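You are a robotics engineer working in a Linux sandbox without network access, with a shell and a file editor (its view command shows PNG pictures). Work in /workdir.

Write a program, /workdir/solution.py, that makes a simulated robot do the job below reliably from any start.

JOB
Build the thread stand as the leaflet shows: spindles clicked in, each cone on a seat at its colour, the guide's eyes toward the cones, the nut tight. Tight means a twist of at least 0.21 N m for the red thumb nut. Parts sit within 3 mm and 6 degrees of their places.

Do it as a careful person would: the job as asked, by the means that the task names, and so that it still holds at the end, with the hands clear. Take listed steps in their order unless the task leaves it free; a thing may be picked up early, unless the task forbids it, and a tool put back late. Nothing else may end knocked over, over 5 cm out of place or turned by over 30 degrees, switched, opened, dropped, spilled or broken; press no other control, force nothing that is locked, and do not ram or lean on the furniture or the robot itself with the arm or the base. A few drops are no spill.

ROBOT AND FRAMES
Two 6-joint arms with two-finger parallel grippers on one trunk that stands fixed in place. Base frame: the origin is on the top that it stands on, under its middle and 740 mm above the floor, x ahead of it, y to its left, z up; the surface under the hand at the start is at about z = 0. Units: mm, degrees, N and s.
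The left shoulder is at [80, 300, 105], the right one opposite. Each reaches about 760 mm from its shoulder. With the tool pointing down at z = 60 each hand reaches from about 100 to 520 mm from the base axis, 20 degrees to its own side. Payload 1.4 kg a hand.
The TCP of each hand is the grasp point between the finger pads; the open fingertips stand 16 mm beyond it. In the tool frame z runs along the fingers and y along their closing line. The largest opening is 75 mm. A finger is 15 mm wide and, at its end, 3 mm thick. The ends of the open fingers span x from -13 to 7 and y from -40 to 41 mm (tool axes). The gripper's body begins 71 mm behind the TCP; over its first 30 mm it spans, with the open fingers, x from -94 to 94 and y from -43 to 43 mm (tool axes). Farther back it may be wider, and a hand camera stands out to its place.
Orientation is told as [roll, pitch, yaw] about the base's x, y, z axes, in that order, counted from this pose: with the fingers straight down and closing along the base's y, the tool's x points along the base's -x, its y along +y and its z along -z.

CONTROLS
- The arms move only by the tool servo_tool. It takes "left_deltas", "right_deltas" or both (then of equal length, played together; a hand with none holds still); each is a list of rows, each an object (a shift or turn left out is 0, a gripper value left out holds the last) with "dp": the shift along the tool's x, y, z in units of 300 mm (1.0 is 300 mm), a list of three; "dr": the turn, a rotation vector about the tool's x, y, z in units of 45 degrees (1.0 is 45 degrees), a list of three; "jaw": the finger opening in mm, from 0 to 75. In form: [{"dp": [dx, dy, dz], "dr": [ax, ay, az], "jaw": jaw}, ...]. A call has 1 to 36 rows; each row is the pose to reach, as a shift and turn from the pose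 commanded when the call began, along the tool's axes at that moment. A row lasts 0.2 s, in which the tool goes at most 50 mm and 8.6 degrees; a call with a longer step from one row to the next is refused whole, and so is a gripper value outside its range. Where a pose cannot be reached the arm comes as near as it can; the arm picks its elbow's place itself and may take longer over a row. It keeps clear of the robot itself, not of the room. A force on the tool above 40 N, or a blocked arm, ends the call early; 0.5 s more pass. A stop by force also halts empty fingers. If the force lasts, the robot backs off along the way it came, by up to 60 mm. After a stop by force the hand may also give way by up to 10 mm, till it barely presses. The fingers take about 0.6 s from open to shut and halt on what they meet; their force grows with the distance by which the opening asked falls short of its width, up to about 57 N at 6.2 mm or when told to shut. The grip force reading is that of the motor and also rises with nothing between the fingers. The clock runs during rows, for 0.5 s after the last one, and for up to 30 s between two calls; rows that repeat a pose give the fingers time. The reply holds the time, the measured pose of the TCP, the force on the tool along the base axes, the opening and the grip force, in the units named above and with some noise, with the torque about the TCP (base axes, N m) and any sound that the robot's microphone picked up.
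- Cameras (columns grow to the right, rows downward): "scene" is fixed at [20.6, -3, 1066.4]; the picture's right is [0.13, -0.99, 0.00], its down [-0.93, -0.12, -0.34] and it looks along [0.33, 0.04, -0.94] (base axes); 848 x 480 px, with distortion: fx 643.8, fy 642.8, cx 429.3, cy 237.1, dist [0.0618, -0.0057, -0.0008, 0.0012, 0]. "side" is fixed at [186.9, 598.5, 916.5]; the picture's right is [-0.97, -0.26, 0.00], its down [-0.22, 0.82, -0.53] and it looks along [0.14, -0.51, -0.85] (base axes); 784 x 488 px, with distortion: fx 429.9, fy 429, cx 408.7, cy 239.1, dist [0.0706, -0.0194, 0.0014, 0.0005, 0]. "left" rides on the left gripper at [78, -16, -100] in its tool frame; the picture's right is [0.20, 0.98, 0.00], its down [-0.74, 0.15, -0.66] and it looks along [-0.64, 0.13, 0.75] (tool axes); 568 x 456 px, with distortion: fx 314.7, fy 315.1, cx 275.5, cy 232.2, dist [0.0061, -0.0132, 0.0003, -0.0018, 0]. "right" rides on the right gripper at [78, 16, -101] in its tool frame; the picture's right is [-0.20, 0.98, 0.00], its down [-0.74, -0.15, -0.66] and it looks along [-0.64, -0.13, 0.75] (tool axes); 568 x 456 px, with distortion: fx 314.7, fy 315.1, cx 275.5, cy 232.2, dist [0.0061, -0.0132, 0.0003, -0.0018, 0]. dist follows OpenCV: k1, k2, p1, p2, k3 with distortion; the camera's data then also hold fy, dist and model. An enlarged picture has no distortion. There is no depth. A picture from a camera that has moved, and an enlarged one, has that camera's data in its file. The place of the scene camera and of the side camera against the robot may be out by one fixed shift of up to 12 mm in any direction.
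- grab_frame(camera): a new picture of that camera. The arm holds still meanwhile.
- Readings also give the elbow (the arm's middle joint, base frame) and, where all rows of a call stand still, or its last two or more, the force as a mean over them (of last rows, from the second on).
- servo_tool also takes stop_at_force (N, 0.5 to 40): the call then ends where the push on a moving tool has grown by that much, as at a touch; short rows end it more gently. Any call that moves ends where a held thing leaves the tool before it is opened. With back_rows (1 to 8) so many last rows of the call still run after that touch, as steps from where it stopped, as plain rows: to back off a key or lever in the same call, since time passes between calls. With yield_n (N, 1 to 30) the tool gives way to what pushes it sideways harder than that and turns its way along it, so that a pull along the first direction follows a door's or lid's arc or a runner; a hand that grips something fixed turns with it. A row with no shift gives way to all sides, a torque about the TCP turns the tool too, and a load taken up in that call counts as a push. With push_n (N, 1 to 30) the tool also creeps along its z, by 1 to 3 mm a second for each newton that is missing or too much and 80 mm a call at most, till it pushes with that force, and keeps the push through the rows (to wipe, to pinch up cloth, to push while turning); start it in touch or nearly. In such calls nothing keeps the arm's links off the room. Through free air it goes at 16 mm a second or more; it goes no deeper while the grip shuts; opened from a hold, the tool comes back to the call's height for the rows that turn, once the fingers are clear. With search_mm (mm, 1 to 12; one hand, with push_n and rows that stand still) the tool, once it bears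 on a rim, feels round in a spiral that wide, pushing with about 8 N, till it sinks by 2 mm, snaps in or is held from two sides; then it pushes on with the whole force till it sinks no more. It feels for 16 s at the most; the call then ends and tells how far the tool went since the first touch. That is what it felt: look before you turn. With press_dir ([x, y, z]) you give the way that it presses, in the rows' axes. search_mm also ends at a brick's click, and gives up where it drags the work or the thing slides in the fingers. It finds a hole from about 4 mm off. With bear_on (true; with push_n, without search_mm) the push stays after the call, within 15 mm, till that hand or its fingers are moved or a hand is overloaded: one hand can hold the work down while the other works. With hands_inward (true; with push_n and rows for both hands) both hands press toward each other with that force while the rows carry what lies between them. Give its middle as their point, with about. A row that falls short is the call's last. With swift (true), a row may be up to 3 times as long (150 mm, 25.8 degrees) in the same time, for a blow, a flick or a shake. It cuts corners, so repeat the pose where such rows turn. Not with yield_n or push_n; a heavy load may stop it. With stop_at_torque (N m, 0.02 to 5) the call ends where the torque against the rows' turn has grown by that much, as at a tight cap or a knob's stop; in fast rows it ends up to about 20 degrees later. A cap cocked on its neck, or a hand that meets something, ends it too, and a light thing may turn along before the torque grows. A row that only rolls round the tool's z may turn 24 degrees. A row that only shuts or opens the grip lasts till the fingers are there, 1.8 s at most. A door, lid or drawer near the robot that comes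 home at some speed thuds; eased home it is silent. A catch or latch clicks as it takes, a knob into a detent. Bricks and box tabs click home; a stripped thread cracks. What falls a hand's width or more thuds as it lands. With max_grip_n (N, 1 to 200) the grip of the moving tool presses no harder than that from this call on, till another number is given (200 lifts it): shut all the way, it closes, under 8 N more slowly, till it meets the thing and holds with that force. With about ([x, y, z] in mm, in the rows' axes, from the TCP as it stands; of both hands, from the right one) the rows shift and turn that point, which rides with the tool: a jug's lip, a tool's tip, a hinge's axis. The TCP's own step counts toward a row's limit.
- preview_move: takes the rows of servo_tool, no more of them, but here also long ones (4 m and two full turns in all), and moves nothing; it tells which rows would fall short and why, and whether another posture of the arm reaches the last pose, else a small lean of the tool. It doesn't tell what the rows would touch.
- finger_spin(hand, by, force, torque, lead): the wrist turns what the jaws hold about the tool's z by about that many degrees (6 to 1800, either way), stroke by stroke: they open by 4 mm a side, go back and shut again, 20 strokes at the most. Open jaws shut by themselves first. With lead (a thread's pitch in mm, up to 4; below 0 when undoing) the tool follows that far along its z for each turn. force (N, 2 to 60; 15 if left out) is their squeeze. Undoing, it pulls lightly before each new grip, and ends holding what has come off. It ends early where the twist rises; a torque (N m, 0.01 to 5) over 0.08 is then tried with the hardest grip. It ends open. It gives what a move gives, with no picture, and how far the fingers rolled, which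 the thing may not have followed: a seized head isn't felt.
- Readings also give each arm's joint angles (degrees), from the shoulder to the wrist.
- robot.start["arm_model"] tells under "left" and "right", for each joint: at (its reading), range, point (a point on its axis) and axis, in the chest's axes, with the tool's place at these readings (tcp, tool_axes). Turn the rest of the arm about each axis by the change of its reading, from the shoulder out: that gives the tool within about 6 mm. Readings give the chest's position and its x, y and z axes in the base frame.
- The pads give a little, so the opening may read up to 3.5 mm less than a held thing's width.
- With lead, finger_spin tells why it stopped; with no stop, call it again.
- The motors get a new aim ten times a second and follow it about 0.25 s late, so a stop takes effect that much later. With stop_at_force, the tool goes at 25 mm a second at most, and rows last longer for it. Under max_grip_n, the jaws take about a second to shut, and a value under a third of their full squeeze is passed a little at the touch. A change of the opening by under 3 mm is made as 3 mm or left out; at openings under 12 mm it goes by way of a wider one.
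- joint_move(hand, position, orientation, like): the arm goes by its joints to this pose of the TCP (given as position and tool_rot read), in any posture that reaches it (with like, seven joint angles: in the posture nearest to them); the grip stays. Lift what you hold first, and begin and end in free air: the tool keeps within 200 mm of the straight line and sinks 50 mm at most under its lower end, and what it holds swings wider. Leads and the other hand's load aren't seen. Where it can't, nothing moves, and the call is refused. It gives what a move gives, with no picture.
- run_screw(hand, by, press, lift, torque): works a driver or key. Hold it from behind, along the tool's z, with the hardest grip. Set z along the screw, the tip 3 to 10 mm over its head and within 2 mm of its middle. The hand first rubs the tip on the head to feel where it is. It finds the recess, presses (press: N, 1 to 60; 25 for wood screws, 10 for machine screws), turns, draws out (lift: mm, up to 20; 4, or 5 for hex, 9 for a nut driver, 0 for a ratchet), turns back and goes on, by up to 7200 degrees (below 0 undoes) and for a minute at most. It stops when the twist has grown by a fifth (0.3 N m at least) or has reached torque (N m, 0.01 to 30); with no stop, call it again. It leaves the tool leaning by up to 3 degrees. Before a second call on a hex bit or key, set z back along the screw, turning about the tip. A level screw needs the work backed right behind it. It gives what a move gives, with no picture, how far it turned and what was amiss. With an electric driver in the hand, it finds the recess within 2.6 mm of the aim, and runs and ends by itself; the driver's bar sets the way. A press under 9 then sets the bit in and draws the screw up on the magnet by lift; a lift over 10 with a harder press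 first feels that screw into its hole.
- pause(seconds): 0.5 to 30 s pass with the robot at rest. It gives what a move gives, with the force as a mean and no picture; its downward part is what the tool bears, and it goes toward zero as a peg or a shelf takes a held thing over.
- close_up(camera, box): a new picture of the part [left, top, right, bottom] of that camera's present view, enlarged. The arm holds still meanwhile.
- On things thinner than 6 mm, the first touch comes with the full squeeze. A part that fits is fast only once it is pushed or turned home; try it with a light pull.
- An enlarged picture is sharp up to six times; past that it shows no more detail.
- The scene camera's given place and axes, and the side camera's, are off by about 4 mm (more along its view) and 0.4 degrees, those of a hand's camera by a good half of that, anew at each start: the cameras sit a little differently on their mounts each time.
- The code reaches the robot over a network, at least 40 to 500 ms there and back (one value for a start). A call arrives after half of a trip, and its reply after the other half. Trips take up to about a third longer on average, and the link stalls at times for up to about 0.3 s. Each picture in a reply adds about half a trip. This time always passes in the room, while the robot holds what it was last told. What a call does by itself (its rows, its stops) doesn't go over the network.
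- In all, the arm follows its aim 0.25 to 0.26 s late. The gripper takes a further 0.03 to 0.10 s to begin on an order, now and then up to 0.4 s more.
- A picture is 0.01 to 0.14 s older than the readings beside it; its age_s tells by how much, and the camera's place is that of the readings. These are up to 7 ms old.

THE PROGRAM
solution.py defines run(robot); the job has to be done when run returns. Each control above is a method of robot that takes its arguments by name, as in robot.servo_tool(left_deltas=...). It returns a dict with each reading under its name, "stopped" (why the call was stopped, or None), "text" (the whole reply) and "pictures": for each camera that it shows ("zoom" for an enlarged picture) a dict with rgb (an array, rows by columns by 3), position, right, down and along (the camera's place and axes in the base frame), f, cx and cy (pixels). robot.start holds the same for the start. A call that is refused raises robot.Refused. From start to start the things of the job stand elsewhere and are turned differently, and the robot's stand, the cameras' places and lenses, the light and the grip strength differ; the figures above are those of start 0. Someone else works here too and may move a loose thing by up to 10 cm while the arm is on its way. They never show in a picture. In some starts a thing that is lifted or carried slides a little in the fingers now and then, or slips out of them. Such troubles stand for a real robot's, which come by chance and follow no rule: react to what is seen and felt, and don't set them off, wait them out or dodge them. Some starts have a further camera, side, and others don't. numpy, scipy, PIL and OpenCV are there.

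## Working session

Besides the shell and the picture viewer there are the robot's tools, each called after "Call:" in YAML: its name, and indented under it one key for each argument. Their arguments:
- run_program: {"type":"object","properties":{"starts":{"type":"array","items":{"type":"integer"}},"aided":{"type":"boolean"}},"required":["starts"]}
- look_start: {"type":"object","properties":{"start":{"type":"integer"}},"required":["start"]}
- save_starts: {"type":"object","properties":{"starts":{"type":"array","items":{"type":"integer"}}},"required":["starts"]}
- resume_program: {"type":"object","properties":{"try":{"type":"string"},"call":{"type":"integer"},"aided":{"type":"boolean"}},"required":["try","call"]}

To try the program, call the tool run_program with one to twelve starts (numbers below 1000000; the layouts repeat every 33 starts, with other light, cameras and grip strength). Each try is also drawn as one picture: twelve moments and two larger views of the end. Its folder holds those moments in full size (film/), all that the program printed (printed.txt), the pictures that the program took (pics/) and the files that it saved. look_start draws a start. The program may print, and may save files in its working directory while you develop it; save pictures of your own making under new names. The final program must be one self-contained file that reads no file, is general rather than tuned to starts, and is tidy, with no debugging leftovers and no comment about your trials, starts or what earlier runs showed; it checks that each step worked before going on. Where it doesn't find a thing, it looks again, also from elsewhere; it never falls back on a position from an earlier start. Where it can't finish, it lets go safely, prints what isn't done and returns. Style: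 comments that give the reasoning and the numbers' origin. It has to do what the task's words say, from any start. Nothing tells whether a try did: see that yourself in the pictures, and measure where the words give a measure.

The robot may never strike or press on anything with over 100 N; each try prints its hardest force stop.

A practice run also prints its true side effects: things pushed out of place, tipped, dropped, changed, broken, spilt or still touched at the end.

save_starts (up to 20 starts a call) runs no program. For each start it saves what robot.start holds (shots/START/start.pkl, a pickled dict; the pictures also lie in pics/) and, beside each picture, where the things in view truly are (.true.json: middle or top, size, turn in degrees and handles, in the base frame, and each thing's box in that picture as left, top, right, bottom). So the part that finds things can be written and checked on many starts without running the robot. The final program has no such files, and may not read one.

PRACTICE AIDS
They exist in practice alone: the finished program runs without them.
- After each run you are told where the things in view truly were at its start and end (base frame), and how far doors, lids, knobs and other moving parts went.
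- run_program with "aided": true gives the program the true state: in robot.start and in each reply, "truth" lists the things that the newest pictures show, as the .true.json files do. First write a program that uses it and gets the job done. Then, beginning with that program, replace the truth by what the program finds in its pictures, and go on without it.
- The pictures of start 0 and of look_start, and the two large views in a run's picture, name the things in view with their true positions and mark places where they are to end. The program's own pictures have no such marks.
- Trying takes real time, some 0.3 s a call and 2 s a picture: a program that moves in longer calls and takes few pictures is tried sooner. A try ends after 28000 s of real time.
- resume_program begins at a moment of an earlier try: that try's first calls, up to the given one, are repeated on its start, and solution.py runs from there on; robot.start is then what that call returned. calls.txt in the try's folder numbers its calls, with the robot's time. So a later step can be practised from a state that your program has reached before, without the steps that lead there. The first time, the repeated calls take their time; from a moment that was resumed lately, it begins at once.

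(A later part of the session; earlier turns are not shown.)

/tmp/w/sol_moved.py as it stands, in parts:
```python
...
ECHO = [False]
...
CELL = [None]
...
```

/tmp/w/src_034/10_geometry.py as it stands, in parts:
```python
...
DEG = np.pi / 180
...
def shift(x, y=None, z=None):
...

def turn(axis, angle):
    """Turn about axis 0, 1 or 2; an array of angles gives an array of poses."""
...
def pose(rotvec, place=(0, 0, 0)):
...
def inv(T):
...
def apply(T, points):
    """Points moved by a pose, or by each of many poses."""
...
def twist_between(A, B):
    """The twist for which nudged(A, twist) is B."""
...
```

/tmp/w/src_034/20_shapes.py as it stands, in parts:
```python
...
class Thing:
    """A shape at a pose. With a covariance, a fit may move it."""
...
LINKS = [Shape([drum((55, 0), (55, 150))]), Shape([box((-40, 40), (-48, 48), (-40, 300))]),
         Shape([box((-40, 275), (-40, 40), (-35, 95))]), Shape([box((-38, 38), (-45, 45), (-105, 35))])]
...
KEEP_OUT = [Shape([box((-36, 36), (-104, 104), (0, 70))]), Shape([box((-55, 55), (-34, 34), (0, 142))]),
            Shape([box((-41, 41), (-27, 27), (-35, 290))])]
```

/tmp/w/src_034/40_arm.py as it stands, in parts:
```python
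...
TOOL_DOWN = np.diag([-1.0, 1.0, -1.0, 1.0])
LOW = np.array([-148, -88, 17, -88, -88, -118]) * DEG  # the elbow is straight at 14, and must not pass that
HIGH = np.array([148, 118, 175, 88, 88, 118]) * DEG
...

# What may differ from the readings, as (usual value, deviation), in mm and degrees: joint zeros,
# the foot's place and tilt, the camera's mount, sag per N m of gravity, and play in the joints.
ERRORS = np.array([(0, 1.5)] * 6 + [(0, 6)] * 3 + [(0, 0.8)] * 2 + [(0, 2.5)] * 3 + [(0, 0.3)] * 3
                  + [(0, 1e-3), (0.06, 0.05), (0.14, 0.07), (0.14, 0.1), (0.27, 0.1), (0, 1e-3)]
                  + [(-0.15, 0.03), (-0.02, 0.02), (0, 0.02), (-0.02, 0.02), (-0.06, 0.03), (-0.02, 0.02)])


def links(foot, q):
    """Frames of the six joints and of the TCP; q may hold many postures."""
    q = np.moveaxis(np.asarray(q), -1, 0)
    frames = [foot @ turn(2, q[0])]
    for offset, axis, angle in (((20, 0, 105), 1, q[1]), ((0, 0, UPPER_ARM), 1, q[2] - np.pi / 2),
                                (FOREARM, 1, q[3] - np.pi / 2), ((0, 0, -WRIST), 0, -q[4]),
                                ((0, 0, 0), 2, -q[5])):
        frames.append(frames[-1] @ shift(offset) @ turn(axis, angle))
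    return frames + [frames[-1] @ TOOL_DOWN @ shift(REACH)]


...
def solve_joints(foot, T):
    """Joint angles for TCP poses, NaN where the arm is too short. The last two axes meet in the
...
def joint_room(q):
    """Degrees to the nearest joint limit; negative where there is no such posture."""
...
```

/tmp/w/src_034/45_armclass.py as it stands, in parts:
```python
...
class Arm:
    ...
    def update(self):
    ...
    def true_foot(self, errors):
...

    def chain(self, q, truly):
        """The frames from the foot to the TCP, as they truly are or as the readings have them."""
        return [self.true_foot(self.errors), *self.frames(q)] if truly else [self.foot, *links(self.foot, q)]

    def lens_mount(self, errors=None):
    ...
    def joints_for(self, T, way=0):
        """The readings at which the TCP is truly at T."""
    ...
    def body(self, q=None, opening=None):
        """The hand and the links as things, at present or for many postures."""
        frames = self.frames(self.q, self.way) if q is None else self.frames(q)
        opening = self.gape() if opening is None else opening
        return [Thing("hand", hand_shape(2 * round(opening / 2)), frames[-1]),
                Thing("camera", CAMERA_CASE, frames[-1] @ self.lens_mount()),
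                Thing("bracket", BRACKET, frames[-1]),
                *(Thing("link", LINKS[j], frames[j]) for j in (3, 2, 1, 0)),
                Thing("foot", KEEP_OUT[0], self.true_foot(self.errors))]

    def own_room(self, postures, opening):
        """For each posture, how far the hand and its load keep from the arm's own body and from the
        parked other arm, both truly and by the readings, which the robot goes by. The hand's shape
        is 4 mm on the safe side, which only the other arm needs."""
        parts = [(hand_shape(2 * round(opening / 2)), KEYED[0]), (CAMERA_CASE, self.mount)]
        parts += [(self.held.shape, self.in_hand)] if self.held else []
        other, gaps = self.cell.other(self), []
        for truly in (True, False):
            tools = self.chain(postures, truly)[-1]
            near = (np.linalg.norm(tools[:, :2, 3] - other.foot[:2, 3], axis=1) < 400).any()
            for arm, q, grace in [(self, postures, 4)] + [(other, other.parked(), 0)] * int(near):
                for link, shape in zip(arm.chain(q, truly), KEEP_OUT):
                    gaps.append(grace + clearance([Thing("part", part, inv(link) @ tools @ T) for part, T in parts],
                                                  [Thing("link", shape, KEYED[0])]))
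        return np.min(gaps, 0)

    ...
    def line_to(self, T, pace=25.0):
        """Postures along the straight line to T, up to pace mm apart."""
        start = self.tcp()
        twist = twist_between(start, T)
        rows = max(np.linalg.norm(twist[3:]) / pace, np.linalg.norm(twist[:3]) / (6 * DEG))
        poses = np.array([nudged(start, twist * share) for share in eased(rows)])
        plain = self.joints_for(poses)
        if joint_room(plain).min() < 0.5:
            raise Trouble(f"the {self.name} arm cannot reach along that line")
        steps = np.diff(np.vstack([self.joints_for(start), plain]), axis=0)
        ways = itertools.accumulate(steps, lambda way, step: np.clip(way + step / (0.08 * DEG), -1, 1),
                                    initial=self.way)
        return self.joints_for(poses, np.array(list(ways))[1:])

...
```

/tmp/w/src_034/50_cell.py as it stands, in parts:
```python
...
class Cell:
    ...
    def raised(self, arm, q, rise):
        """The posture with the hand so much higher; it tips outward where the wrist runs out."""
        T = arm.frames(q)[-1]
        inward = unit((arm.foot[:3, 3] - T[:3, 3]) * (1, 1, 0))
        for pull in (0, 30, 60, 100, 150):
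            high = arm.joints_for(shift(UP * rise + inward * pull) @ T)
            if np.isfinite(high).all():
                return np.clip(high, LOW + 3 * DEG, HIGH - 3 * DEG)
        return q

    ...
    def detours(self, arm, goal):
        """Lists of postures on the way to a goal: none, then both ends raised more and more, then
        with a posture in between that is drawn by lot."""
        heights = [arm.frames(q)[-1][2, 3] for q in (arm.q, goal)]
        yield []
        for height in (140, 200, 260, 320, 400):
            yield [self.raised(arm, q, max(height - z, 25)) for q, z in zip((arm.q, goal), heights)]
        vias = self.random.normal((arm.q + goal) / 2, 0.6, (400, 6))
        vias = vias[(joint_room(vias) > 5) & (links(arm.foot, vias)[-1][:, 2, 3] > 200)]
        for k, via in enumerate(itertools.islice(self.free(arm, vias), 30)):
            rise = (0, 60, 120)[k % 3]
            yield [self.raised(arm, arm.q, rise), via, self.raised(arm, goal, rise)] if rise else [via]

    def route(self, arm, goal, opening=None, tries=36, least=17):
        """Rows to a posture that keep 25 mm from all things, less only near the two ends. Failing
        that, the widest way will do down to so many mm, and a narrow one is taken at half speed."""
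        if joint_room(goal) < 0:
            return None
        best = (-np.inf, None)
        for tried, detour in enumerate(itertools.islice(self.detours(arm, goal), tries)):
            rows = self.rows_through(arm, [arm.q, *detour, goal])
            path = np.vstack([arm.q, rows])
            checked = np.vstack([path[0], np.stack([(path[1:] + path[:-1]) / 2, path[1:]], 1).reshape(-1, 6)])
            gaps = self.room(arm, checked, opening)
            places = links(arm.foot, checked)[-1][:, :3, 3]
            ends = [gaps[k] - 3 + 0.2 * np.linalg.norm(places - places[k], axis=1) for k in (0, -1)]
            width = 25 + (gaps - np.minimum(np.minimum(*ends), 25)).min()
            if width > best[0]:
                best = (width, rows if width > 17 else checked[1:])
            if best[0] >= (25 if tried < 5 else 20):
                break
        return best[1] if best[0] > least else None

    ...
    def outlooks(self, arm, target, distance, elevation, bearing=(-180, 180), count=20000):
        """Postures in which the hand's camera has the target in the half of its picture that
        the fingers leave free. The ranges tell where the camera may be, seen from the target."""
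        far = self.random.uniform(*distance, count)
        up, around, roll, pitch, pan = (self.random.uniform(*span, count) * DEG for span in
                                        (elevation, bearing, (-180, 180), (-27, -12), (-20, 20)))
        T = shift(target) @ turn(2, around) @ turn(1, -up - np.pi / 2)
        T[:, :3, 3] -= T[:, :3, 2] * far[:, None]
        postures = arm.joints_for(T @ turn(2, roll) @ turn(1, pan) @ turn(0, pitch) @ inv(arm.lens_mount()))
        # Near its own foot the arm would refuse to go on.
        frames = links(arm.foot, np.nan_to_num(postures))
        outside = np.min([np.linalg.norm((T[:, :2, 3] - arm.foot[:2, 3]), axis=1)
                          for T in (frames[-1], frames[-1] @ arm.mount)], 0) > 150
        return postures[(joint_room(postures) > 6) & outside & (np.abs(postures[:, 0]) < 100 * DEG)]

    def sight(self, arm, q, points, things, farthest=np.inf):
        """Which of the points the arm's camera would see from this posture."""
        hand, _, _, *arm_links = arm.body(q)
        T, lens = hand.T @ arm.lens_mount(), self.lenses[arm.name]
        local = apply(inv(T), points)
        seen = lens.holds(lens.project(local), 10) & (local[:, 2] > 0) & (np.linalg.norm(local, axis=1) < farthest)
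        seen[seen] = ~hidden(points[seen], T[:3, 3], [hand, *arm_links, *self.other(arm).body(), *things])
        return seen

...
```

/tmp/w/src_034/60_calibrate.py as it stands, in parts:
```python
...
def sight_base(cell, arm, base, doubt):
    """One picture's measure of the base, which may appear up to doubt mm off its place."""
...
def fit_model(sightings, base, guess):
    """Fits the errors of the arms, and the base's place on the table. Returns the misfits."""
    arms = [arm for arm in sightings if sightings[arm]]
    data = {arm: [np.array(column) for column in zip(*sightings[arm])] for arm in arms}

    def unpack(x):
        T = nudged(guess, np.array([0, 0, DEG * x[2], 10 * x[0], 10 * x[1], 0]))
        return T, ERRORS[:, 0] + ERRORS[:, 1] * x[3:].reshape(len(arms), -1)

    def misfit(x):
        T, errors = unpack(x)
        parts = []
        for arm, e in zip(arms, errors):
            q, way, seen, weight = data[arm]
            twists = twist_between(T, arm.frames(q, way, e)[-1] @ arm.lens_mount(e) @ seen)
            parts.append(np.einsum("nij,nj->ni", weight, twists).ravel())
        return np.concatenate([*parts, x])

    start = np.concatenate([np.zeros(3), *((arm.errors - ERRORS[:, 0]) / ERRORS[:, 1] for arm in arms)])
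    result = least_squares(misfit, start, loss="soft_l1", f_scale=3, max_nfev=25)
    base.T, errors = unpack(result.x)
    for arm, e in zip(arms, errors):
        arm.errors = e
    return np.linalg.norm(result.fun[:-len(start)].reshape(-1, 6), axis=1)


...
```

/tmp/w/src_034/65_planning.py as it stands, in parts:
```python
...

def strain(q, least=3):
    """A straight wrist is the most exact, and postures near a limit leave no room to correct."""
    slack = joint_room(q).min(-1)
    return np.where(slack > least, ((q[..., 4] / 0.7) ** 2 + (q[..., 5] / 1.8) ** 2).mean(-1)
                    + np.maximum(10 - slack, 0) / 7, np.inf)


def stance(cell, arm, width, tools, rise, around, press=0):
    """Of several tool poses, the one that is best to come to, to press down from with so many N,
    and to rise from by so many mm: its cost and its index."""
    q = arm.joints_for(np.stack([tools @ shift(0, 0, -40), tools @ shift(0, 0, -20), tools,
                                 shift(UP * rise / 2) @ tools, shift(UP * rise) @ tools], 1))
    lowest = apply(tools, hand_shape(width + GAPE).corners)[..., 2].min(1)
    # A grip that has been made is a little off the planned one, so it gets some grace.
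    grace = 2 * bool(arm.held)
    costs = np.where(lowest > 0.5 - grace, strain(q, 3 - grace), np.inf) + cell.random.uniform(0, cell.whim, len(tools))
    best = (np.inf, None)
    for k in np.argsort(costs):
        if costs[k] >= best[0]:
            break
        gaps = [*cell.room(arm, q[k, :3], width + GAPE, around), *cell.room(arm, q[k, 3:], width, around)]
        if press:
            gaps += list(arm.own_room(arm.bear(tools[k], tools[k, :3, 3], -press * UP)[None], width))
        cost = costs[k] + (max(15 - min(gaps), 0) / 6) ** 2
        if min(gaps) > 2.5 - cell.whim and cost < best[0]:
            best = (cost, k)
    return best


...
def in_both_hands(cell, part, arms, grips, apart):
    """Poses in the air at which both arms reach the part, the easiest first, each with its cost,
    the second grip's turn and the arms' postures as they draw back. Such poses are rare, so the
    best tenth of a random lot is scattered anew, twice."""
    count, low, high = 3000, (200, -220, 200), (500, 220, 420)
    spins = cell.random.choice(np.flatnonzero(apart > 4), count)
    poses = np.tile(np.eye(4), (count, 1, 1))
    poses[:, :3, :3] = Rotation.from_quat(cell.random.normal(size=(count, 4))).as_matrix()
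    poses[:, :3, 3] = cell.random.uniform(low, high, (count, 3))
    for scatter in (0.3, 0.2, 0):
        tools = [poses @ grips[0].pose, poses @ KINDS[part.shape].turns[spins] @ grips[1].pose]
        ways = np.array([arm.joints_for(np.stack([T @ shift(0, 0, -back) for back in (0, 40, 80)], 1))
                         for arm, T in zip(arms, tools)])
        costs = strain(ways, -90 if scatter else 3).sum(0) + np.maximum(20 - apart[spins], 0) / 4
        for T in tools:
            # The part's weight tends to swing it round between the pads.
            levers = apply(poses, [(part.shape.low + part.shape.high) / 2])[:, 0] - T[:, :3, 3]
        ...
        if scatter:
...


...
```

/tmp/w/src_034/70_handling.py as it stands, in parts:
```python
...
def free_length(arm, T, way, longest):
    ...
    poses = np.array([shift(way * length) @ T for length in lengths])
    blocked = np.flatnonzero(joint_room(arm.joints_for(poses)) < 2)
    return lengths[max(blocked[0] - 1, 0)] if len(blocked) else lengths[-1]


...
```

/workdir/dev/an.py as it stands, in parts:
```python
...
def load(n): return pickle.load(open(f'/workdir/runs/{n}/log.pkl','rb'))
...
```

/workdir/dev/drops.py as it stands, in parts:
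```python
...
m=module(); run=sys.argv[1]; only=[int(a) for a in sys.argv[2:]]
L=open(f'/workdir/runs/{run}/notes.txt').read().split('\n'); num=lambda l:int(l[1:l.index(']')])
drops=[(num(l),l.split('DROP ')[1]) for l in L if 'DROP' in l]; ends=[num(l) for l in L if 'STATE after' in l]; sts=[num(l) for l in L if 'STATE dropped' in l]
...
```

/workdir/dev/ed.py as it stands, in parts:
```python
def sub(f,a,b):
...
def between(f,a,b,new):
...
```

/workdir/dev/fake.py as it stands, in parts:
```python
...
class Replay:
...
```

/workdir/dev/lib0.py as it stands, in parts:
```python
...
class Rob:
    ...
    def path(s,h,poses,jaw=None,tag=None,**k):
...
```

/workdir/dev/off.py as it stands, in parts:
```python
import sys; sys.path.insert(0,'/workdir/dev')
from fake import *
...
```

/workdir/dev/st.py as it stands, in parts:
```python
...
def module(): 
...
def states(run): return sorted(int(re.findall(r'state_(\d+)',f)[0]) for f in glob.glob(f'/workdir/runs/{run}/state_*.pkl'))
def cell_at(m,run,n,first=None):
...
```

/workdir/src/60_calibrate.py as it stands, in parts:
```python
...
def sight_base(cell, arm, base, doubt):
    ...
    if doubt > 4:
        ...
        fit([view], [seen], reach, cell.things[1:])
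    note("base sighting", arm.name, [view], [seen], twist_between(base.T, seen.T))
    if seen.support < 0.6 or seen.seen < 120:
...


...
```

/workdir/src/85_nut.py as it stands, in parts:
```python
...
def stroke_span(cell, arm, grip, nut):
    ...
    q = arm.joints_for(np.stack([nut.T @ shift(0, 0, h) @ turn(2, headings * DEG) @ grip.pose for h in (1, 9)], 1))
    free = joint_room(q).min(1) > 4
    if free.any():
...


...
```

```bash
cd /workdir; cat > /tmp/w/e1.py <<'EOF'
import sys; sys.path.insert(0,'/workdir/dev')
from ed import *
between('40_arm.py',"# What may differ from the readings","\n\ndef links",'''# What may differ from the readings, as (usual value, deviation), in mm and degrees: joint zeros,
# the foot's place and tilt, the camera's mount, sag per N m of gravity, and play in the joints.
ERRORS = np.array([(0, 0.6), (0.3, 0.6), (-0.65, 0.7), (0, 3), (0, 1.4), (0, 2.5)]
                  + [(2, 15), (0, 15), (-2, 15), (0, 0.35), (-1, 0.45)] + [(0, 2.3)] * 3 + [(0, 0.22)] * 3
                  + [(0, 1e-3), (0.05, 0.04), (0.13, 0.07), (0.14, 0.08), (0.5, 0.2), (0, 1e-3)]
                  + [(-0.15, 0.03), (-0.02, 0.02), (0, 0.02), (-0.02, 0.02), (-0.06, 0.03), (-0.02, 0.02)])
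HOME = (370, 0, 110)  # from the foot; the readings are zeroed to tell the TCP's place truly there
''')
sub('45_armclass.py','''    def chain(self, q, truly):
        """The frames from the foot to the TCP, as they truly are or as the readings have them."""
        return [self.true_foot(self.errors), *self.frames(q)] if truly else [self.foot, *links(self.foot, q)]
''','''    def true_angles(self, q):
        """The angles that the joints' stops feel. The real foot does not move: the joints make
        up most of what the model has as its shift."""
        foot = shift(-0.6 * self.errors[6:9]) @ self.foot
        return solve_joints(foot, links(self.foot, q)[-1]) + self.errors[:6] * DEG

    def slack(self, q):
        """Degrees to the nearest limit, be it of the readings or a stop 2 degrees beyond it."""
        return np.minimum(joint_room(q), joint_room(self.true_angles(q)) + 2)
''')
sub('45_armclass.py','''                *(Thing("link", LINKS[j], frames[j]) for j in (3, 2, 1, 0)),
                Thing("foot", KEEP_OUT[0], self.true_foot(self.errors))]''','''                *(Thing("link", LINKS[j], frames[j]) for j in (3, 2)),
                *(Thing("link", LINKS[j], shift(-self.errors[6:9]) @ frames[j]) for j in (1, 0)),
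                Thing("foot", KEEP_OUT[0], self.foot)]''')
sub('45_armclass.py','''        for truly in (True, False):
            tools = self.chain(postures, truly)[-1]
            near =''','''        for tools in (self.frames(postures)[-1], links(self.foot, postures)[-1]):
            near =''')
sub('45_armclass.py',"zip(arm.chain(q, truly), KEEP_OUT)","zip([arm.foot, *links(arm.foot, q)], KEEP_OUT)")
sub('45_armclass.py',"if joint_room(plain).min() < 0.5:","if self.slack(plain).min() < 0.5:")
sub('50_cell.py','''            if np.isfinite(high).all():
                return np.clip(high, LOW + 3 * DEG, HIGH - 3 * DEG)
''','''            beyond = arm.true_angles(high) - high
            if np.isfinite(beyond).all():
                return np.clip(high, LOW + np.maximum(3 * DEG, DEG - beyond), HIGH - np.maximum(3 * DEG, DEG + beyond))
''')
sub('50_cell.py',"vias[(joint_room(vias) > 5)","vias[(arm.slack(vias) > 5)")
sub('50_cell.py',"if joint_room(goal) < 0:","if arm.slack(goal) < 0:")
between('50_cell.py',"        # Near its own foot the arm would refuse","\n    def sight",'''        postures = postures[(joint_room(postures) > 6) & (np.abs(postures[:, 0]) < 100 * DEG)]
        # Near its own foot the arm would refuse to go on, and its first joint would swing wildly.
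        frames = links(arm.foot, postures)
        outside = np.min([np.linalg.norm(T[:, :2, 3] - arm.foot[:2, 3], axis=1) - least for T, least in
                          ((frames[-1], 150), (frames[-1] @ arm.mount, 150), (frames[3], 120))], 0) > 0
        return postures[outside & (arm.slack(postures) > 6)]
''')
sub('65_planning.py','''def strain(q, least=3):''','''def strain(arm, q, least=3):''')
sub('65_planning.py',"slack = joint_room(q).min(-1)","slack = arm.slack(q).min(-1)")
sub('65_planning.py',"strain(q, 3 - grace)","strain(arm, q, 3 - grace)")
sub('65_planning.py',"        costs = strain(ways, -90 if scatter else 3).sum(0) + np.maximum(20 - apart[spins], 0) / 4\n",
"        costs = sum(strain(arm, way, -90 if scatter else 3) for arm, way in zip(arms, ways))\n        costs += np.maximum(20 - apart[spins], 0) / 4\n")
sub('70_handling.py',"joint_room(arm.joints_for(poses)) < 2","arm.slack(arm.joints_for(poses)) < 2")
sub('85_nut.py',"free = joint_room(q).min(1) > 4","free = arm.slack(q).min(1) > 4")
sub('60_calibrate.py','''            parts.append(np.einsum("nij,nj->ni", weight, twists).ravel())
        return np.concatenate([*parts, x])
''','''            parts.append(np.einsum("nij,nj->ni", weight, twists).ravel())
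            home = arm.foot @ shift(HOME) @ TOOL_DOWN
            zeros.append((arm.frames(solve_joints(arm.foot, home), 0, e)[-1] - home)[:3, 3])
        return np.concatenate([*parts, *zeros, x])
''')
sub('60_calibrate.py',"        parts = []\n","        parts, zeros = [], []\n")
sub('60_calibrate.py',"result.fun[:-len(start)]","result.fun[:-len(start) - 3 * len(arms)]")
EOF
python3 /tmp/w/e1.py; grep -n "joint_room\|\.chain(" src/*.py; cat dev/off.py | head -60; sed -n 40,179p src/85_nut.py
```

```text
src/40_arm.py:69:def joint_room(q):
src/45_armclass.py:65:        return np.minimum(joint_room(q), joint_room(self.true_angles(q)) + 2)
src/50_cell.py:192:        postures = postures[(joint_room(postures) > 6) & (np.abs(postures[:, 0]) < 100 * DEG)]
src/70_handling.py:155:    with cell.avoiding([part for q in ahead[joint_room(ahead) > 0] for part in arm.body(q, 60)[:6]]):
src/90_job.py:62:    for site, parts in itertools.chain(*list(steps.values())[2:]):
import sys; sys.path.insert(0,'/workdir/dev')
from fake import *
from montage import montage
np.set_printoptions(precision=2,suppress=True,linewidth=170)
def build(*extra):
    src=''.join(open(f).read() for f in sorted(glob.glob('/workdir/src/*.py')))+''.join(open('/workdir/dev/'+f).read() for f in ('devtools.py',)+extra)
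    p=f'/tmp/w/sol_{os.getpid()}.py'; open(p,'w').write(src); m=load_module(p); m.ECHO[0]=True; return m
def run_views(m,run,errors=None,only=None):
    """all pictures of a run as Views with calibrated cameras: {n:(view,eye,q,way)}"""
    R=Replay(run); c=m.Cell(R); c.unknown=[]
    if errors is None: errors=pickle.load(open(R.dir+'/cal.pkl','rb'))['errors']
    for a,e in zip(c.arms,errors): a.errors=e
    out={}
    for e in R.log:
        if 'refused' in e: continue
        if 'left_position' in e['reply']:
            c.reply=e['reply']; [a.update() for a in c.arms]
        if e['reply']['pictures'] and (only is None or e['n'] in only):
            name=e['args']['camera']; eye={'left':c.arms[0],'right':c.arms[1]}.get(name,name)
            T=eye.tcp()@eye.lens_mount() if name in('left','right') else c.places[name]
            v=m.View(list(R.reply(e)['pictures'].values())[0],m.Thing(name,None,T),c.blockers(eye)); v.tcps=[a.tcp() for a in c.arms]; v.reply=c.reply
            v.rgb=list(R.reply(e)['pictures'].values())[0]['rgb']; out[e['n']]=v
    return c,out
def plane(v,O,ex,ey,xs,ys,s,step=None,gain=1):
    """picture of the plane O + x ex + y ey, with a mm grid"""
    x=np.arange(xs[0],xs[1],1/s); y=np.arange(ys[1],ys[0],-1/s); X,Y=np.meshgrid(x,y)
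    P=np.array(O,float)+X[...,None]*np.array(ex)+Y[...,None]*np.array(ey); px=v.project(P).astype(np.float32)
    im=cv2.remap(np.ascontiguousarray(v.rgb[...,::-1]),px[...,0],px[...,1],cv2.INTER_CUBIC)
    if gain!=1: im=(255*(im/255.)**gain).astype(np.uint8)
    if step:
        g=im.copy()
        for a in np.arange(np.ceil(xs[0]/step)*step,xs[1],step): u=int(round((a-xs[0])*s)); cv2.line(g,(u,0),(u,len(y)),(255,255,0),1)
        for a in np.arange(np.ceil(ys[0]/step)*step,ys[1],step): u=int(round((ys[1]-a)*s)); cv2.line(g,(0,u),(len(x),u),(255,255,0),1)
        im=cv2.addWeighted(im,.75,g,.25,0)
        for a in np.arange(np.ceil(xs[0]/step/2)*step*2,xs[1],2*step): cv2.putText(im,f'{a:g}',(int((a-xs[0])*s)-5,10),0,.35,(0,0,255),1)
        for a in np.arange(np.ceil(ys[0]/step/2)*step*2,ys[1],2*step): cv2.putText(im,f'{a:g}',(0,int((ys[1]-a)*s)+4),0,.35,(0,0,255),1)
    return im
def tile(ims,cols,out='/workdir/dev/m1.png',scale=1): montage(ims,cols,out,scale)
def side(m,v,T,xs,zs,s,step,gain=1):
    d=v.camera.T[:3,3]-T[:3,3]; ex=m.unit(np.cross(T[:3,2],d)); return plane(v,T[:3,3],ex,T[:3,2],xs,zs,s,step,gain)
def tune(m,make,p0,cases,reach=3,rounds=4,sd=2.):
    """cases: list of (views, T, cov). Fits shape parameters and poses together."""
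    from scipy.optimize import least_squares
    p=np.array(p0,float); Ts=[c[1] for c in cases]; n=len(p)
    for r in range(rounds):
        data=[]; S=make(*p); dS=[make(*(p+1e-3*e)) for e in np.eye(n)]
        for k,(vs,T0,cov) in enumerate(cases):
            for v in vs:
                eye=m.apply(m.inv(Ts[k]),v.camera.T[:3,3]); rows=S.edges(eye); t=m.Thing('x',S,Ts[k])
                pts,px,nr,col=v.outline(t)
                if not len(pts): continue
                loc=m.apply(m.inv(Ts[k]),pts); sc=v.scale(pts.mean(0)); off=v.find_edges(px,nr,col,max(2,reach*sc*.55**r))
                G=[]
                for s2 in dS:
                    e2=s2.edges(eye)[:,:3]; i=np.linalg.norm(loc[:,None]-e2[None],axis=2).argmin(1); d=(e2[i]-loc)/1e-3; d[np.linalg.norm(d,axis=1)>20]=0; G.append(d)
                ok=np.isfinite(off); data.append((k,v,loc[ok],np.array(G)[:,ok],nr[ok],((px*nr).sum(1)+off)[ok],sc))
        def res(x):
            o=[]
            for k,v,loc,G,nr,goal,sc in data:
                o.append(((v.project(m.apply(m.nudged(Ts[k],x[n+6*k:n+6*k+6]),loc+np.tensordot(x[:n],G,1)))*nr).sum(1)-goal)/(.3+.05*sc))
    if seen_bar.support < MATCH:
        raise Trouble("the bar does not show clearly")
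    if seen_nut.support < MATCH:
        raise Lost(nut, "is not on the stud")
    return seen_nut, seen_bar


class Strokes:
    """An arm's strokes round the stud. Headings are in degrees and fall as the nut goes down."""

    def __init__(self, cell, nut, bar):
        self.cell, self.nut, self.bar = cell, nut, bar
        self.goal = nut.T = nut.site.target.T @ nut.site.pose
        self.height = self.askew = 7.0
        spans = [(*stroke_span(cell, arm, grip, nut), arm, grip)
                 for arm in cell.arms for grip in KINDS[NUT].grips if grip.cost < 1]
        self.low, self.high, self.arm, self.grip = max(
            spans, key=lambda span: span[1] - span[0] - np.linalg.norm(span[2].tcp()[:3, 3] - nut.T[:3, 3]) / 30
            + cell.random.uniform(0, 20 * cell.whim))
        if self.high - self.low < 20:
            raise Trouble("no hand has room to turn the nut")
        self.middle = (self.low + self.high) / 2
        note("strokes", self.arm.name, self.low, self.high, self.arm.joints_for(self.tool(self.high)) / DEG)

    def tool(self, heading):
        return self.goal @ shift(0, 0, self.height + 1) @ turn(2, np.multiply(heading, DEG)) @ self.grip.pose

    def heading(self):
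        return self.middle + yaw_of(self.grip.pose @ inv(self.tool(self.middle)) @ self.arm.tcp() @ inv(self.grip.pose)) / DEG

    def come(self):
        arm, T = self.arm, self.tool(self.middle)
        self.cell.park(self.cell.other(arm))
        self.cell.travel(arm, arm.joints_for(T @ shift(0, 0, -free_length(arm, T, -T[:3, 2], 40))), AJAR)
        arm.glide(T, 12)

    def swing(self, heading, jaw, step=8.0, wait=1, **options):
        """Returns the twist (N m) with which the hand then turns the nut down."""
        start = self.heading()
        headings = np.linspace(start, heading, int(abs(heading - start) / step) + 2)[1:]
        self.arm.follow(self.arm.joints_for(self.tool(headings)), jaw, wait, **options)
        lever = self.goal[:3, 3] + 10 * UP - self.arm.tcp()[:3, 3]
        twist = self.arm.reading("wrist_torque") - np.cross(lever, self.arm.reading("contact_force")) / 1000
        note("swing", self.heading(), jaw, float(twist[2]), self.arm.reading("wrist_torque"), self.arm.reading("contact_force"),
             self.arm.gape(), twist_between(self.tool(self.heading()), self.arm.tcp()))
        return twist[2]

    def look(self):
        """With the fingers open: measures the nut's height, the stud's place and the bar's turn."""
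        cell = self.cell
        view = cell.view(self.arm, self.goal[:3, 3], 150)
        self.nut.T = shift(UP * self.height) @ self.goal
        nut, bar = sight_nut(view, self.nut, self.bar, cell.standing(self.nut, self.bar))
        self.bar.T, self.height = bar.T, max(apply(inv(bar.T), nut.T[:3, 3])[2] - 12, 0)
        self.goal = level(*(nut.T[:3, 3] - UP * self.height), yaw_of(self.goal))
        self.askew = wrap(yaw_of(bar.T) - yaw_of(cell.things[0].T)) / DEG

    def run_down(self):
        """Quick strokes till the twist rises with the nut down on the bar, which the pictures tell
        to about a mm. Returns the twist of the free nut."""
        twists, span, stopped = [], self.high - self.low, False
        for _ in range(15):
            self.swing(self.middle, AJAR)
            self.look()
            if self.height < (1.6 if stopped else 0.1):
                return np.median(twists) if twists else 0.1
            for _ in range(int(np.clip(self.height * 360 / span, 1, 900 / span))):
                self.swing(self.high, AJAR)
                try:
                    twists.append(self.swing(self.low, 0, max_grip_n=40, stop_at_torque=0.3))
                    self.height, stopped = max(self.height - span / 400, 0), False
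                except Stopped:
                    stopped = True
                    break
        raise Trouble("the nut does not run down the stud")

    def slacken(self):
        """Undoes the nut by 70 degrees, which frees the bar; each stroke loses 8 to the mast's play."""
        for _ in range(int(np.ceil(70 / (self.high - self.low - 8)))):
            self.swing(self.low, AJAR)
            self.swing(self.high, 0, max_grip_n=60)
        self.swing(self.middle, AJAR)
        self.look()

    def tighten(self, free):
        """Turns on by 8 degrees at a time, till the twist is high enough."""
        for _ in range(int(600 / (self.high - self.low)) + 1):
            self.swing(self.high, AJAR)
            self.arm.jaws(0, 6, max_grip_n=60)
            for heading in np.arange(self.high - 8, self.low - 1, -8):
                if self.swing(heading, 0, 3, 0) - free >= TIGHT:
                    return
        raise Trouble("the nut does not get tight")

    def square_up(self):
        """Turning the nut drags the mast round by its play, and the clamped bar with it. They are
        turned back with a grip that is too light to undo the nut."""
        for attempt in range(5):
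            self.arm.ramp([self.arm.q])
            self.arm.jaws(AJAR)
            self.look()
            if abs(self.askew) < 2.5 + attempt / 2:
                return
            self.arm.jaws(0, 8, max_grip_n=10)
            self.swing(self.heading() - 0.7 * self.askew, 0, 1.5, 0)
        raise Trouble("the bar stands askew")


def turn_bar(cell, bar, degrees):
    """Takes the bar beside the nut and turns it on the mast."""
    grips = bar_grips((-108, -36, 36, 108), (0,), 20, 12) + KINDS[BAR].grips
    options = stances(cell, bar, bar.T, 0, cell.standing(bar), itertools.product(cell.arms, grips), True)
    note("PLAN turn bar", degrees, sorted(round(cost, 1) for cost, _ in options.values())[:3])
    for arm, grip in sorted(options, key=lambda option: options[option][0])[:1]:
        cell.park(cell.other(arm))
        take_hold(cell, arm, bar, grip)
        try:
            arm.glide(bar.T @ turn(2, degrees * DEG) @ inv(arm.in_hand), 4)
        finally:
            let_go(arm)


def screw_down(cell, nut, bar):
    strokes = Strokes(cell, nut, bar)
    strokes.come()
    free = strokes.run_down()
    # The strokes jog the loose bar round to the end of its play, all of 6 degrees, so it is set
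    # square on the mast before it is clamped. Undoing leaves the mast at its own end of play.
    # If that has failed twice, the mast's play has to make up for it.
    strokes.slacken()
    if abs(strokes.askew - MAST_PLAY) > 2 and cell.whim < 1:
        draw_back(strokes.arm, nut)
        turn_bar(cell, bar, MAST_PLAY - strokes.askew)
        strokes.come()
        strokes.look()
    strokes.tighten(free)
    strokes.square_up()
    if strokes.height > 1.8:
        raise Trouble("the nut is stuck above the bar")
    draw_back(strokes.arm, nut)
```

```bash
cd /workdir; cat > /tmp/w/c1.py <<'EOF'
import sys; sys.path.insert(0,'/workdir/dev')
from st import *
m=module(); m.ECHO[0]=False; DEG=m.DEG
for run in sys.argv[1:]:
    n0=states(run)[0]; c0=cell_at(m,run,n0); D=pickle.load(open(f'/tmp/w/cams_{run}.pkl','rb'))
    ns=[int(l[1:l.index(']')]) for l in open(f'/workdir/runs/{run}/notes.txt') if 'base sighting' in l]
    R=Replay(run); c=m.Cell(R); m.CELL[0]=c; base=c0.things[0]; guess=base.T; c.things=[base]; S={a:[] for a in c.arms}; fails=0
    for i,e in enumerate(R.log):
        if 'refused' in e: continue
        if e['n']>max(ns): break
        if e['n'] in ns:
            arm=c.arms[e['args']['camera']=='right']; R.i=i
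            s=m.sight_base(c,arm,base,(50,40,30,20,12)[min(len(S[arm]),4)])
            if s: S[arm].append(s); mis=m.fit_model(S,base,guess)
            else: fails+=1
        elif 'left_position' in e['reply']: c.reply=e['reply']; [a.update() for a in c.arms]
    out=[]
    for label,errs in (('old',D['errors']),('new',[a.errors for a in c.arms])):
        rows=[r for r in D['rows'] if r['sup']>0.8 and r['seen']>150 and r['n'] not in ns]
        A=[];B=[];ang=[]
        for r in rows:
            a=c.arms[r['arm']=='right']; e=errs[r['arm']=='right']; q=m.solve_joints(a.foot,r['cam']@m.inv(a.mount))
            T=a.frames(q,r['way'],e)[-1]@a.lens_mount(e); d=np.array([0,0,250.]); A.append(m.apply(T,d)); B.append(m.apply(r['true'],d))
        A,B=np.array(A),np.array(B); d=A-B; d0=np.median(d,0)
        a_,b_=A-A.mean(0),B-B.mean(0); t=np.arctan2((a_[:,0]*b_[:,1]-a_[:,1]*b_[:,0]).sum(),(a_*b_)[:,:2].sum()); r=np.linalg.norm(m.apply(m.turn(2,t),a_)-b_,axis=1)
        out.append(f'{label} gauge {d0.round(1)} {t/DEG:.2f} res med {np.median(r):.1f} max {np.sort(r)[-2:].round(1)} J4 {errs[0][3]:.1f} {errs[1][3]:.1f}')
    print(run,fails,'mis',mis.max().round(1),*out,sep=' | ',flush=True)
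    pickle.dump(([a.errors for a in c.arms],base.T),open(f'/tmp/w/newcal_{run}.pkl','wb'))
EOF
cd /tmp/w; (OMP_NUM_THREADS=1 python3 c1.py 034_start55 034_start54 034_start75 034_start45 034_start50 > c1a.txt 2>&1 &  OMP_NUM_THREADS=1 python3 c1.py 034_start113 033_start39 033_start90 033_start80 033_start42 > c1b.txt 2>&1; wait); cat c1a.txt c1b.txt
```

```text
034_start55 | 0 | mis | 14.5 | old gauge [-13.5  -3.2   0.4] 1.08 res med 2.2 max [3.9 5. ] J4 -0.6 4.3 | new gauge [1.4 0.3 0.7] -0.30 res med 2.1 max [3.7 4.8] J4 -1.0 5.0
034_start54 | 0 | mis | 4.4 | old gauge [-0.1  5.9  1.3] -0.77 res med 1.5 max [2.6 3.1] J4 2.5 -3.3 | new gauge [ 0.  -0.2  1. ] 0.02 res med 1.6 max [2.5 2.9] J4 2.6 -3.0
034_start75 | 0 | mis | 10.0 | old gauge [9.4 4.1 0.6] -0.88 res med 1.7 max [2.5 3. ] J4 1.1 -4.9 | new gauge [-0.1 -0.8  0.3] -0.04 res med 1.4 max [2.3 2.7] J4 1.1 -4.7
034_start45 | 0 | mis | 1.9 | old gauge [-3.  -3.3  0.6] 0.55 res med 1.1 max [1.7 1.8] J4 -2.2 1.6 | new gauge [0.8 0.  0.3] -0.14 res med 1.2 max [2.2 2.3] J4 -2.2 1.9
034_start50 | 0 | mis | 1.9 | old gauge [-15.1  -1.9   0.7] 0.61 res med 1.7 max [2.4 2.5] J4 1.5 3.4 | new gauge [-0.8 -1.3  0.4] -0.07 res med 1.4 max [2.2 2.5] J4 1.6 3.7
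034_start113 | 0 | mis | 2.2 | old gauge [ 0.9 -2.4  0.3] 0.22 res med 1.9 max [2.4 3.1] J4 -1.8 0.7 | new gauge [-1.   0.2  0.3] -0.15 res med 1.5 max [2.2 3.1] J4 -1.9 0.8
033_start39 | 0 | mis | 1.9 | old gauge [-7.2  1.8  1. ] -0.70 res med 0.9 max [1.1 1.2] J4 2.7 -1.0 | new gauge [-0.  -0.6  0.7] 0.01 res med 0.7 max [1.3 1.3] J4 2.9 -1.0
033_start90 | 0 | mis | 3.4 | old gauge [ 0.8 -2.2  0.4] 0.18 res med 1.0 max [1.7 2. ] J4 -0.8 -1.8 | new gauge [-1.2 -0.5  0.3] 0.18 res med 0.9 max [1.6 1.8] J4 -0.8 -1.7
033_start80 | 0 | mis | 1.6 | old gauge [ 3.4 -5.2  1. ] 0.55 res med 1.6 max [2.9 4.6] J4 -2.5 0.7 | new gauge [0.5 0.1 0.7] -0.08 res med 1.1 max [1.7 2.3] J4 -2.2 0.9
033_start42 | 0 | mis | 3.9 | old gauge [ 7.8  4.6 -0.4] -0.73 res med 1.5 max [2.5 2.7] J4 0.5 -3.6 | new gauge [-0.4 -0.1 -0.6] 0.13 res med 1.5 max [2.6 2.7] J4 0.7 -3.5
```

```bash
cd /workdir; cat > /tmp/w/c2.py <<'EOF'
import sys; sys.path.insert(0,'/workdir/dev')
from st import *
m=module(); m.ECHO[0]=False; DEG=m.DEG
for run in sys.argv[1:]:
    D=pickle.load(open(f'/tmp/w/cams_{run}.pkl','rb')); errs,_=pickle.load(open(f'/tmp/w/newcal_{run}.pkl','rb'))
    R=Replay(run); c=m.Cell(R)
    for a,e in zip(c.arms,errs): a.errors=e
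    aims={a.name:m.links(a.foot,a.q)[-1] for a in c.arms}; rows={r['n']:r for r in D['rows']}; out=[]
    for e in R.log:
        if 'refused' in e: continue
        if 'left_position' in e['reply']: c.reply=e['reply']; [a.update() for a in c.arms]
        if e['name']=='joint_move': aims[e['args']['hand']]=m.pose(m.Rotation.from_euler('xyz',e['args']['orientation'],degrees=True).as_rotvec(),e['args']['position'])@m.TOOL_DOWN
        for a in c.arms:
            d=e['args'].get(a.name+'_deltas')
            if d: aims[a.name]=aims[a.name]@m.pose(np.array(d[-1]['dr'])*45*DEG,np.array(d[-1]['dp'])*300)
        if e['n'] in rows:
            r=rows[e['n']]; a=c.arms[r['arm']=='right']; lag=(m.solve_joints(a.foot,aims[a.name])-a.q)/DEG
            q=m.solve_joints(a.foot,r['cam']@m.inv(a.mount)); T=a.frames(q,r['way'])[-1]@a.lens_mount(); tw=m.twist_between(T,r['true'])
            out.append((e['n'],a.name[0],round(np.abs(lag).max(),1),int(np.abs(lag).argmax()+1),round(np.linalg.norm(tw[:3])/DEG,1),round(float(a.slack(a.q)),1)))
    print(run,'median lag',np.median([o[2] for o in out]),[o for o in out if o[2]>1.8 or o[4]>0.7 or o[5]<3])
EOF
cd /tmp/w; python3 c2.py 034_start55 034_start54 034_start75 034_start45 034_start50 034_start113 033_start39 033_start90 033_start80 033_start42 | sed 's/np.float64//g'
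```

```text
034_start55 median lag 0.7 [(25, 'r', (9.3), 6, (1.4), 5.6), (59, 'l', (0.5), 5, (1.3), 11.9), (65, 'l', (2.0), 6, (0.3), 12.7), (79, 'r', (0.6), 5, (1.2), 6.8), (85, 'r', (0.7), 3, (0.2), 2.2), (87, 'r', (0.7), 6, (0.1), 1.9), (89, 'r', (0.7), 3, (1.0), 19.5)]
034_start54 median lag 0.7 [(76, 'r', (0.5), 3, (0.8), 8.7)]
034_start75 median lag 0.7 [(29, 'r', (3.8), 6, (0.8), 3.7), (68, 'l', (0.8), 3, (0.9), 12.5)]
034_start45 median lag 0.6 []
034_start50 median lag 0.7 [(36, 'l', (2.4), 3, (0.1), -97.0), (68, 'l', (0.9), 1, (1.2), 16.5)]
034_start113 median lag 0.6 [(64, 'l', (1.0), 4, (0.8), 11.3)]
033_start39 median lag 0.7 []
033_start90 median lag 0.7 [(44, 'l', (2.2), 3, (0.1), 10.9), (75, 'l', (0.9), 3, (1.3), 7.2)]
033_start80 median lag 0.6 [(73, 'l', (0.7), 4, (1.9), 8.6), (75, 'l', (1.0), 4, (0.8), 5.8)]
033_start42 median lag 0.75 []
```

```bash
cd /workdir; grep -n "class Assembly" -A32 src/20_shapes.py; grep -n "class Thing" -A28 src/*.py | cut -d- -f3- ; cat dev/drops.py; grep -n "def confirm" -A22 src/55_finding.py
```

```text
82:class Assembly(Shape):
83-    """Shapes that are fast on each other, each with its pose."""
84-
85-    def __init__(self, members):
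86-        super().__init__([Solid(apply(T, solid.corners)) for shape, T in members for solid in shape.solids])
87-        self.members = members
88-
89-    def edges(self, eye):
90-        rows = []
91-        for shape, T in self.members:
92-            own = shape.edges(apply(inv(T), eye))
93-            rows.append(np.hstack([apply(T, own[:, :3]), own[:, 3:6] @ T[:3, :3].T, own[:, 6:9] @ T[:3, :3].T, own[:, 9:]]))
94-        rows = np.vstack(rows)
95-        return rows[~self.hides(rows[:, :3], eye, -0.15)]
96-
97-
98-class Thing:
99-    """A shape at a pose. With a covariance, a fit may move it."""
100-
101-    def __init__(self, name, shape, T, cov=None):
102-        self.name, self.shape, self.T, self.cov = name, shape, T, cov
103-        self.site = None  # where it sits in the stand, once it is fitted
104-        self.lost = False
105-        self.haunts = []  # where it was taken from and where it is bound for, as it may drop in there
106-
107-    def at(self, T, cov=None):
108-        return Thing(self.name, self.shape, T, cov)
109-
110-    def middle(self):
111-        return apply(self.T, (self.shape.low + self.shape.high) / 2)
112-
113-    def size(self):
114-        return np.linalg.norm(self.shape.high - self.shape.low)
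src/20_shapes.py:98:class Thing:
    """A shape at a pose. With a covariance, a fit may move it."""

    def __init__(self, name, shape, T, cov=None):
        self.name, self.shape, self.T, self.cov = name, shape, T, cov
        self.site = None  # where it sits in the stand, once it is fitted
        self.lost = False
        self.haunts = []  # where it was taken from and where it is bound for, as it may drop in there

    def at(self, T, cov=None):
        return Thing(self.name, self.shape, T, cov)

    def middle(self):
        return apply(self.T, (self.shape.low + self.shape.high) / 2)

    def size(self):
        return np.linalg.norm(self.shape.high - self.shape.low)


# The parts' sizes were measured in enlarged pictures. Each frame has its origin in the middle of
# the part's underside and z up as the part stands in the finished stand.
PLATE_TOP = 18.0
HOLES = [(72.0 * k, -22.0) for k in range(-2, 3)]
SOCKET, SOCKET_TOP = (0.0, 40.0), 40.0


def base_shape():
    z = PLATE_TOP
    creases = [line((-182, 60, z), (182, 60, z), (0, 1, 0), BRIGHT, 6),
"""Offline test of find_again on the drops of run 031: python3 dev/drops.py run [indices]"""
import sys; sys.path.insert(0,'/workdir/dev')
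from st import *
import time
m=module(); run=sys.argv[1]; only=[int(a) for a in sys.argv[2:]]
L=open(f'/workdir/runs/{run}/notes.txt').read().split('\n'); num=lambda l:int(l[1:l.index(']')])
drops=[(num(l),l.split('DROP ')[1]) for l in L if 'DROP' in l]; ends=[num(l) for l in L if 'STATE after' in l]; sts=[num(l) for l in L if 'STATE dropped' in l]
ims=[]
for i,((n,name),s) in enumerate(zip(drops,sts)):
    if only and i not in only: continue
    e=min(x for x in ends if x>n); V=views_of(m,run,set(range(n+1,e))); views=list(V.values())
    if len(views)>20 and not os.environ.get('ALL'): views=views[:7]
    c=cell_at(m,run,s); p=np.array([float(x) for x in name.split('[')[1].strip(']').split()])
    thing=min(c.things,key=lambda t:np.linalg.norm(t.T[:3,3]-p)); known=c.standing(thing); c.things=known
    here,span=thing.middle()[:2],130+thing.size()/2; t0=time.time(); print('==',i,name,len(views))
    area=m.TABLE if len(views)>20 else (here-span,here+span)
    f=m.find_nearby(views,thing,known) or m.find_anywhere(c,views,area,thing,known); m.note('RESULT',[f] if f else None,time.time()-t0)
    if f:
        vs=sorted(views,key=lambda v:-len(v.outline(f,known)[0]))[:2]
        for v in vs:
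            im=m.overlay(v,[f],known); u,w=v.project(f.middle()).astype(int); im=np.pad(im,((80,80),(80,80),(0,0)))[w:w+160,u:u+160]
            ims.append(cv2.putText(cv2.resize(im,(240,240)),str(i),(3,15),0,.5,(0,255,255)))
if ims: tile(ims,8,f'/workdir/dev/m{run[-1]}.png')
87:def confirm(views, thing, known, reaches, tumbled=False):
88-    """Fits a thing that lies about right to the edges. Returns the share of them that it found.
89-    A thing that has tumbled may lie at any slant and height."""
90-    views = [view for view in views if len(view.outline(thing, known)[0]) > 20]
91-    for reach in reaches:
92-        if tumbled:
93-            middle, angle = shift(apply(inv(thing.T), thing.middle())), 1.5 * reach / thing.size()
94-            tips = [middle @ pose(np.multiply(axis, angle)) @ inv(middle) for axis in
95-                    itertools.product((0, -1, 1), (0, -1, 1), (0, -1, 1) if thing.shape is BAR else (0,))]
96-            sweep(views, thing, tips, reach, reach / 3, known, np.eye(3))
97-        else:
98-            home_in(views, thing, reach, known)
99-    thing.cov = spread(thing.T, (5, 5, 20 * (thing.shape in (MAST, BAR)) + 0.01), (5, 5, 5)) if tumbled else lying(thing)
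100-    for _ in range(2):
101-        fit(views, [thing], 4, known)
102-    lay_on_table(thing)
103-    return sweep(views, thing.at(thing.T), KEYED, 1, 2, known)
104-
105-
106-class Survey:
107-    """For points in layers over an area, the share of the pictures that show each tint there.
108-    Inside a thing, all of them show its tint."""
109-
```

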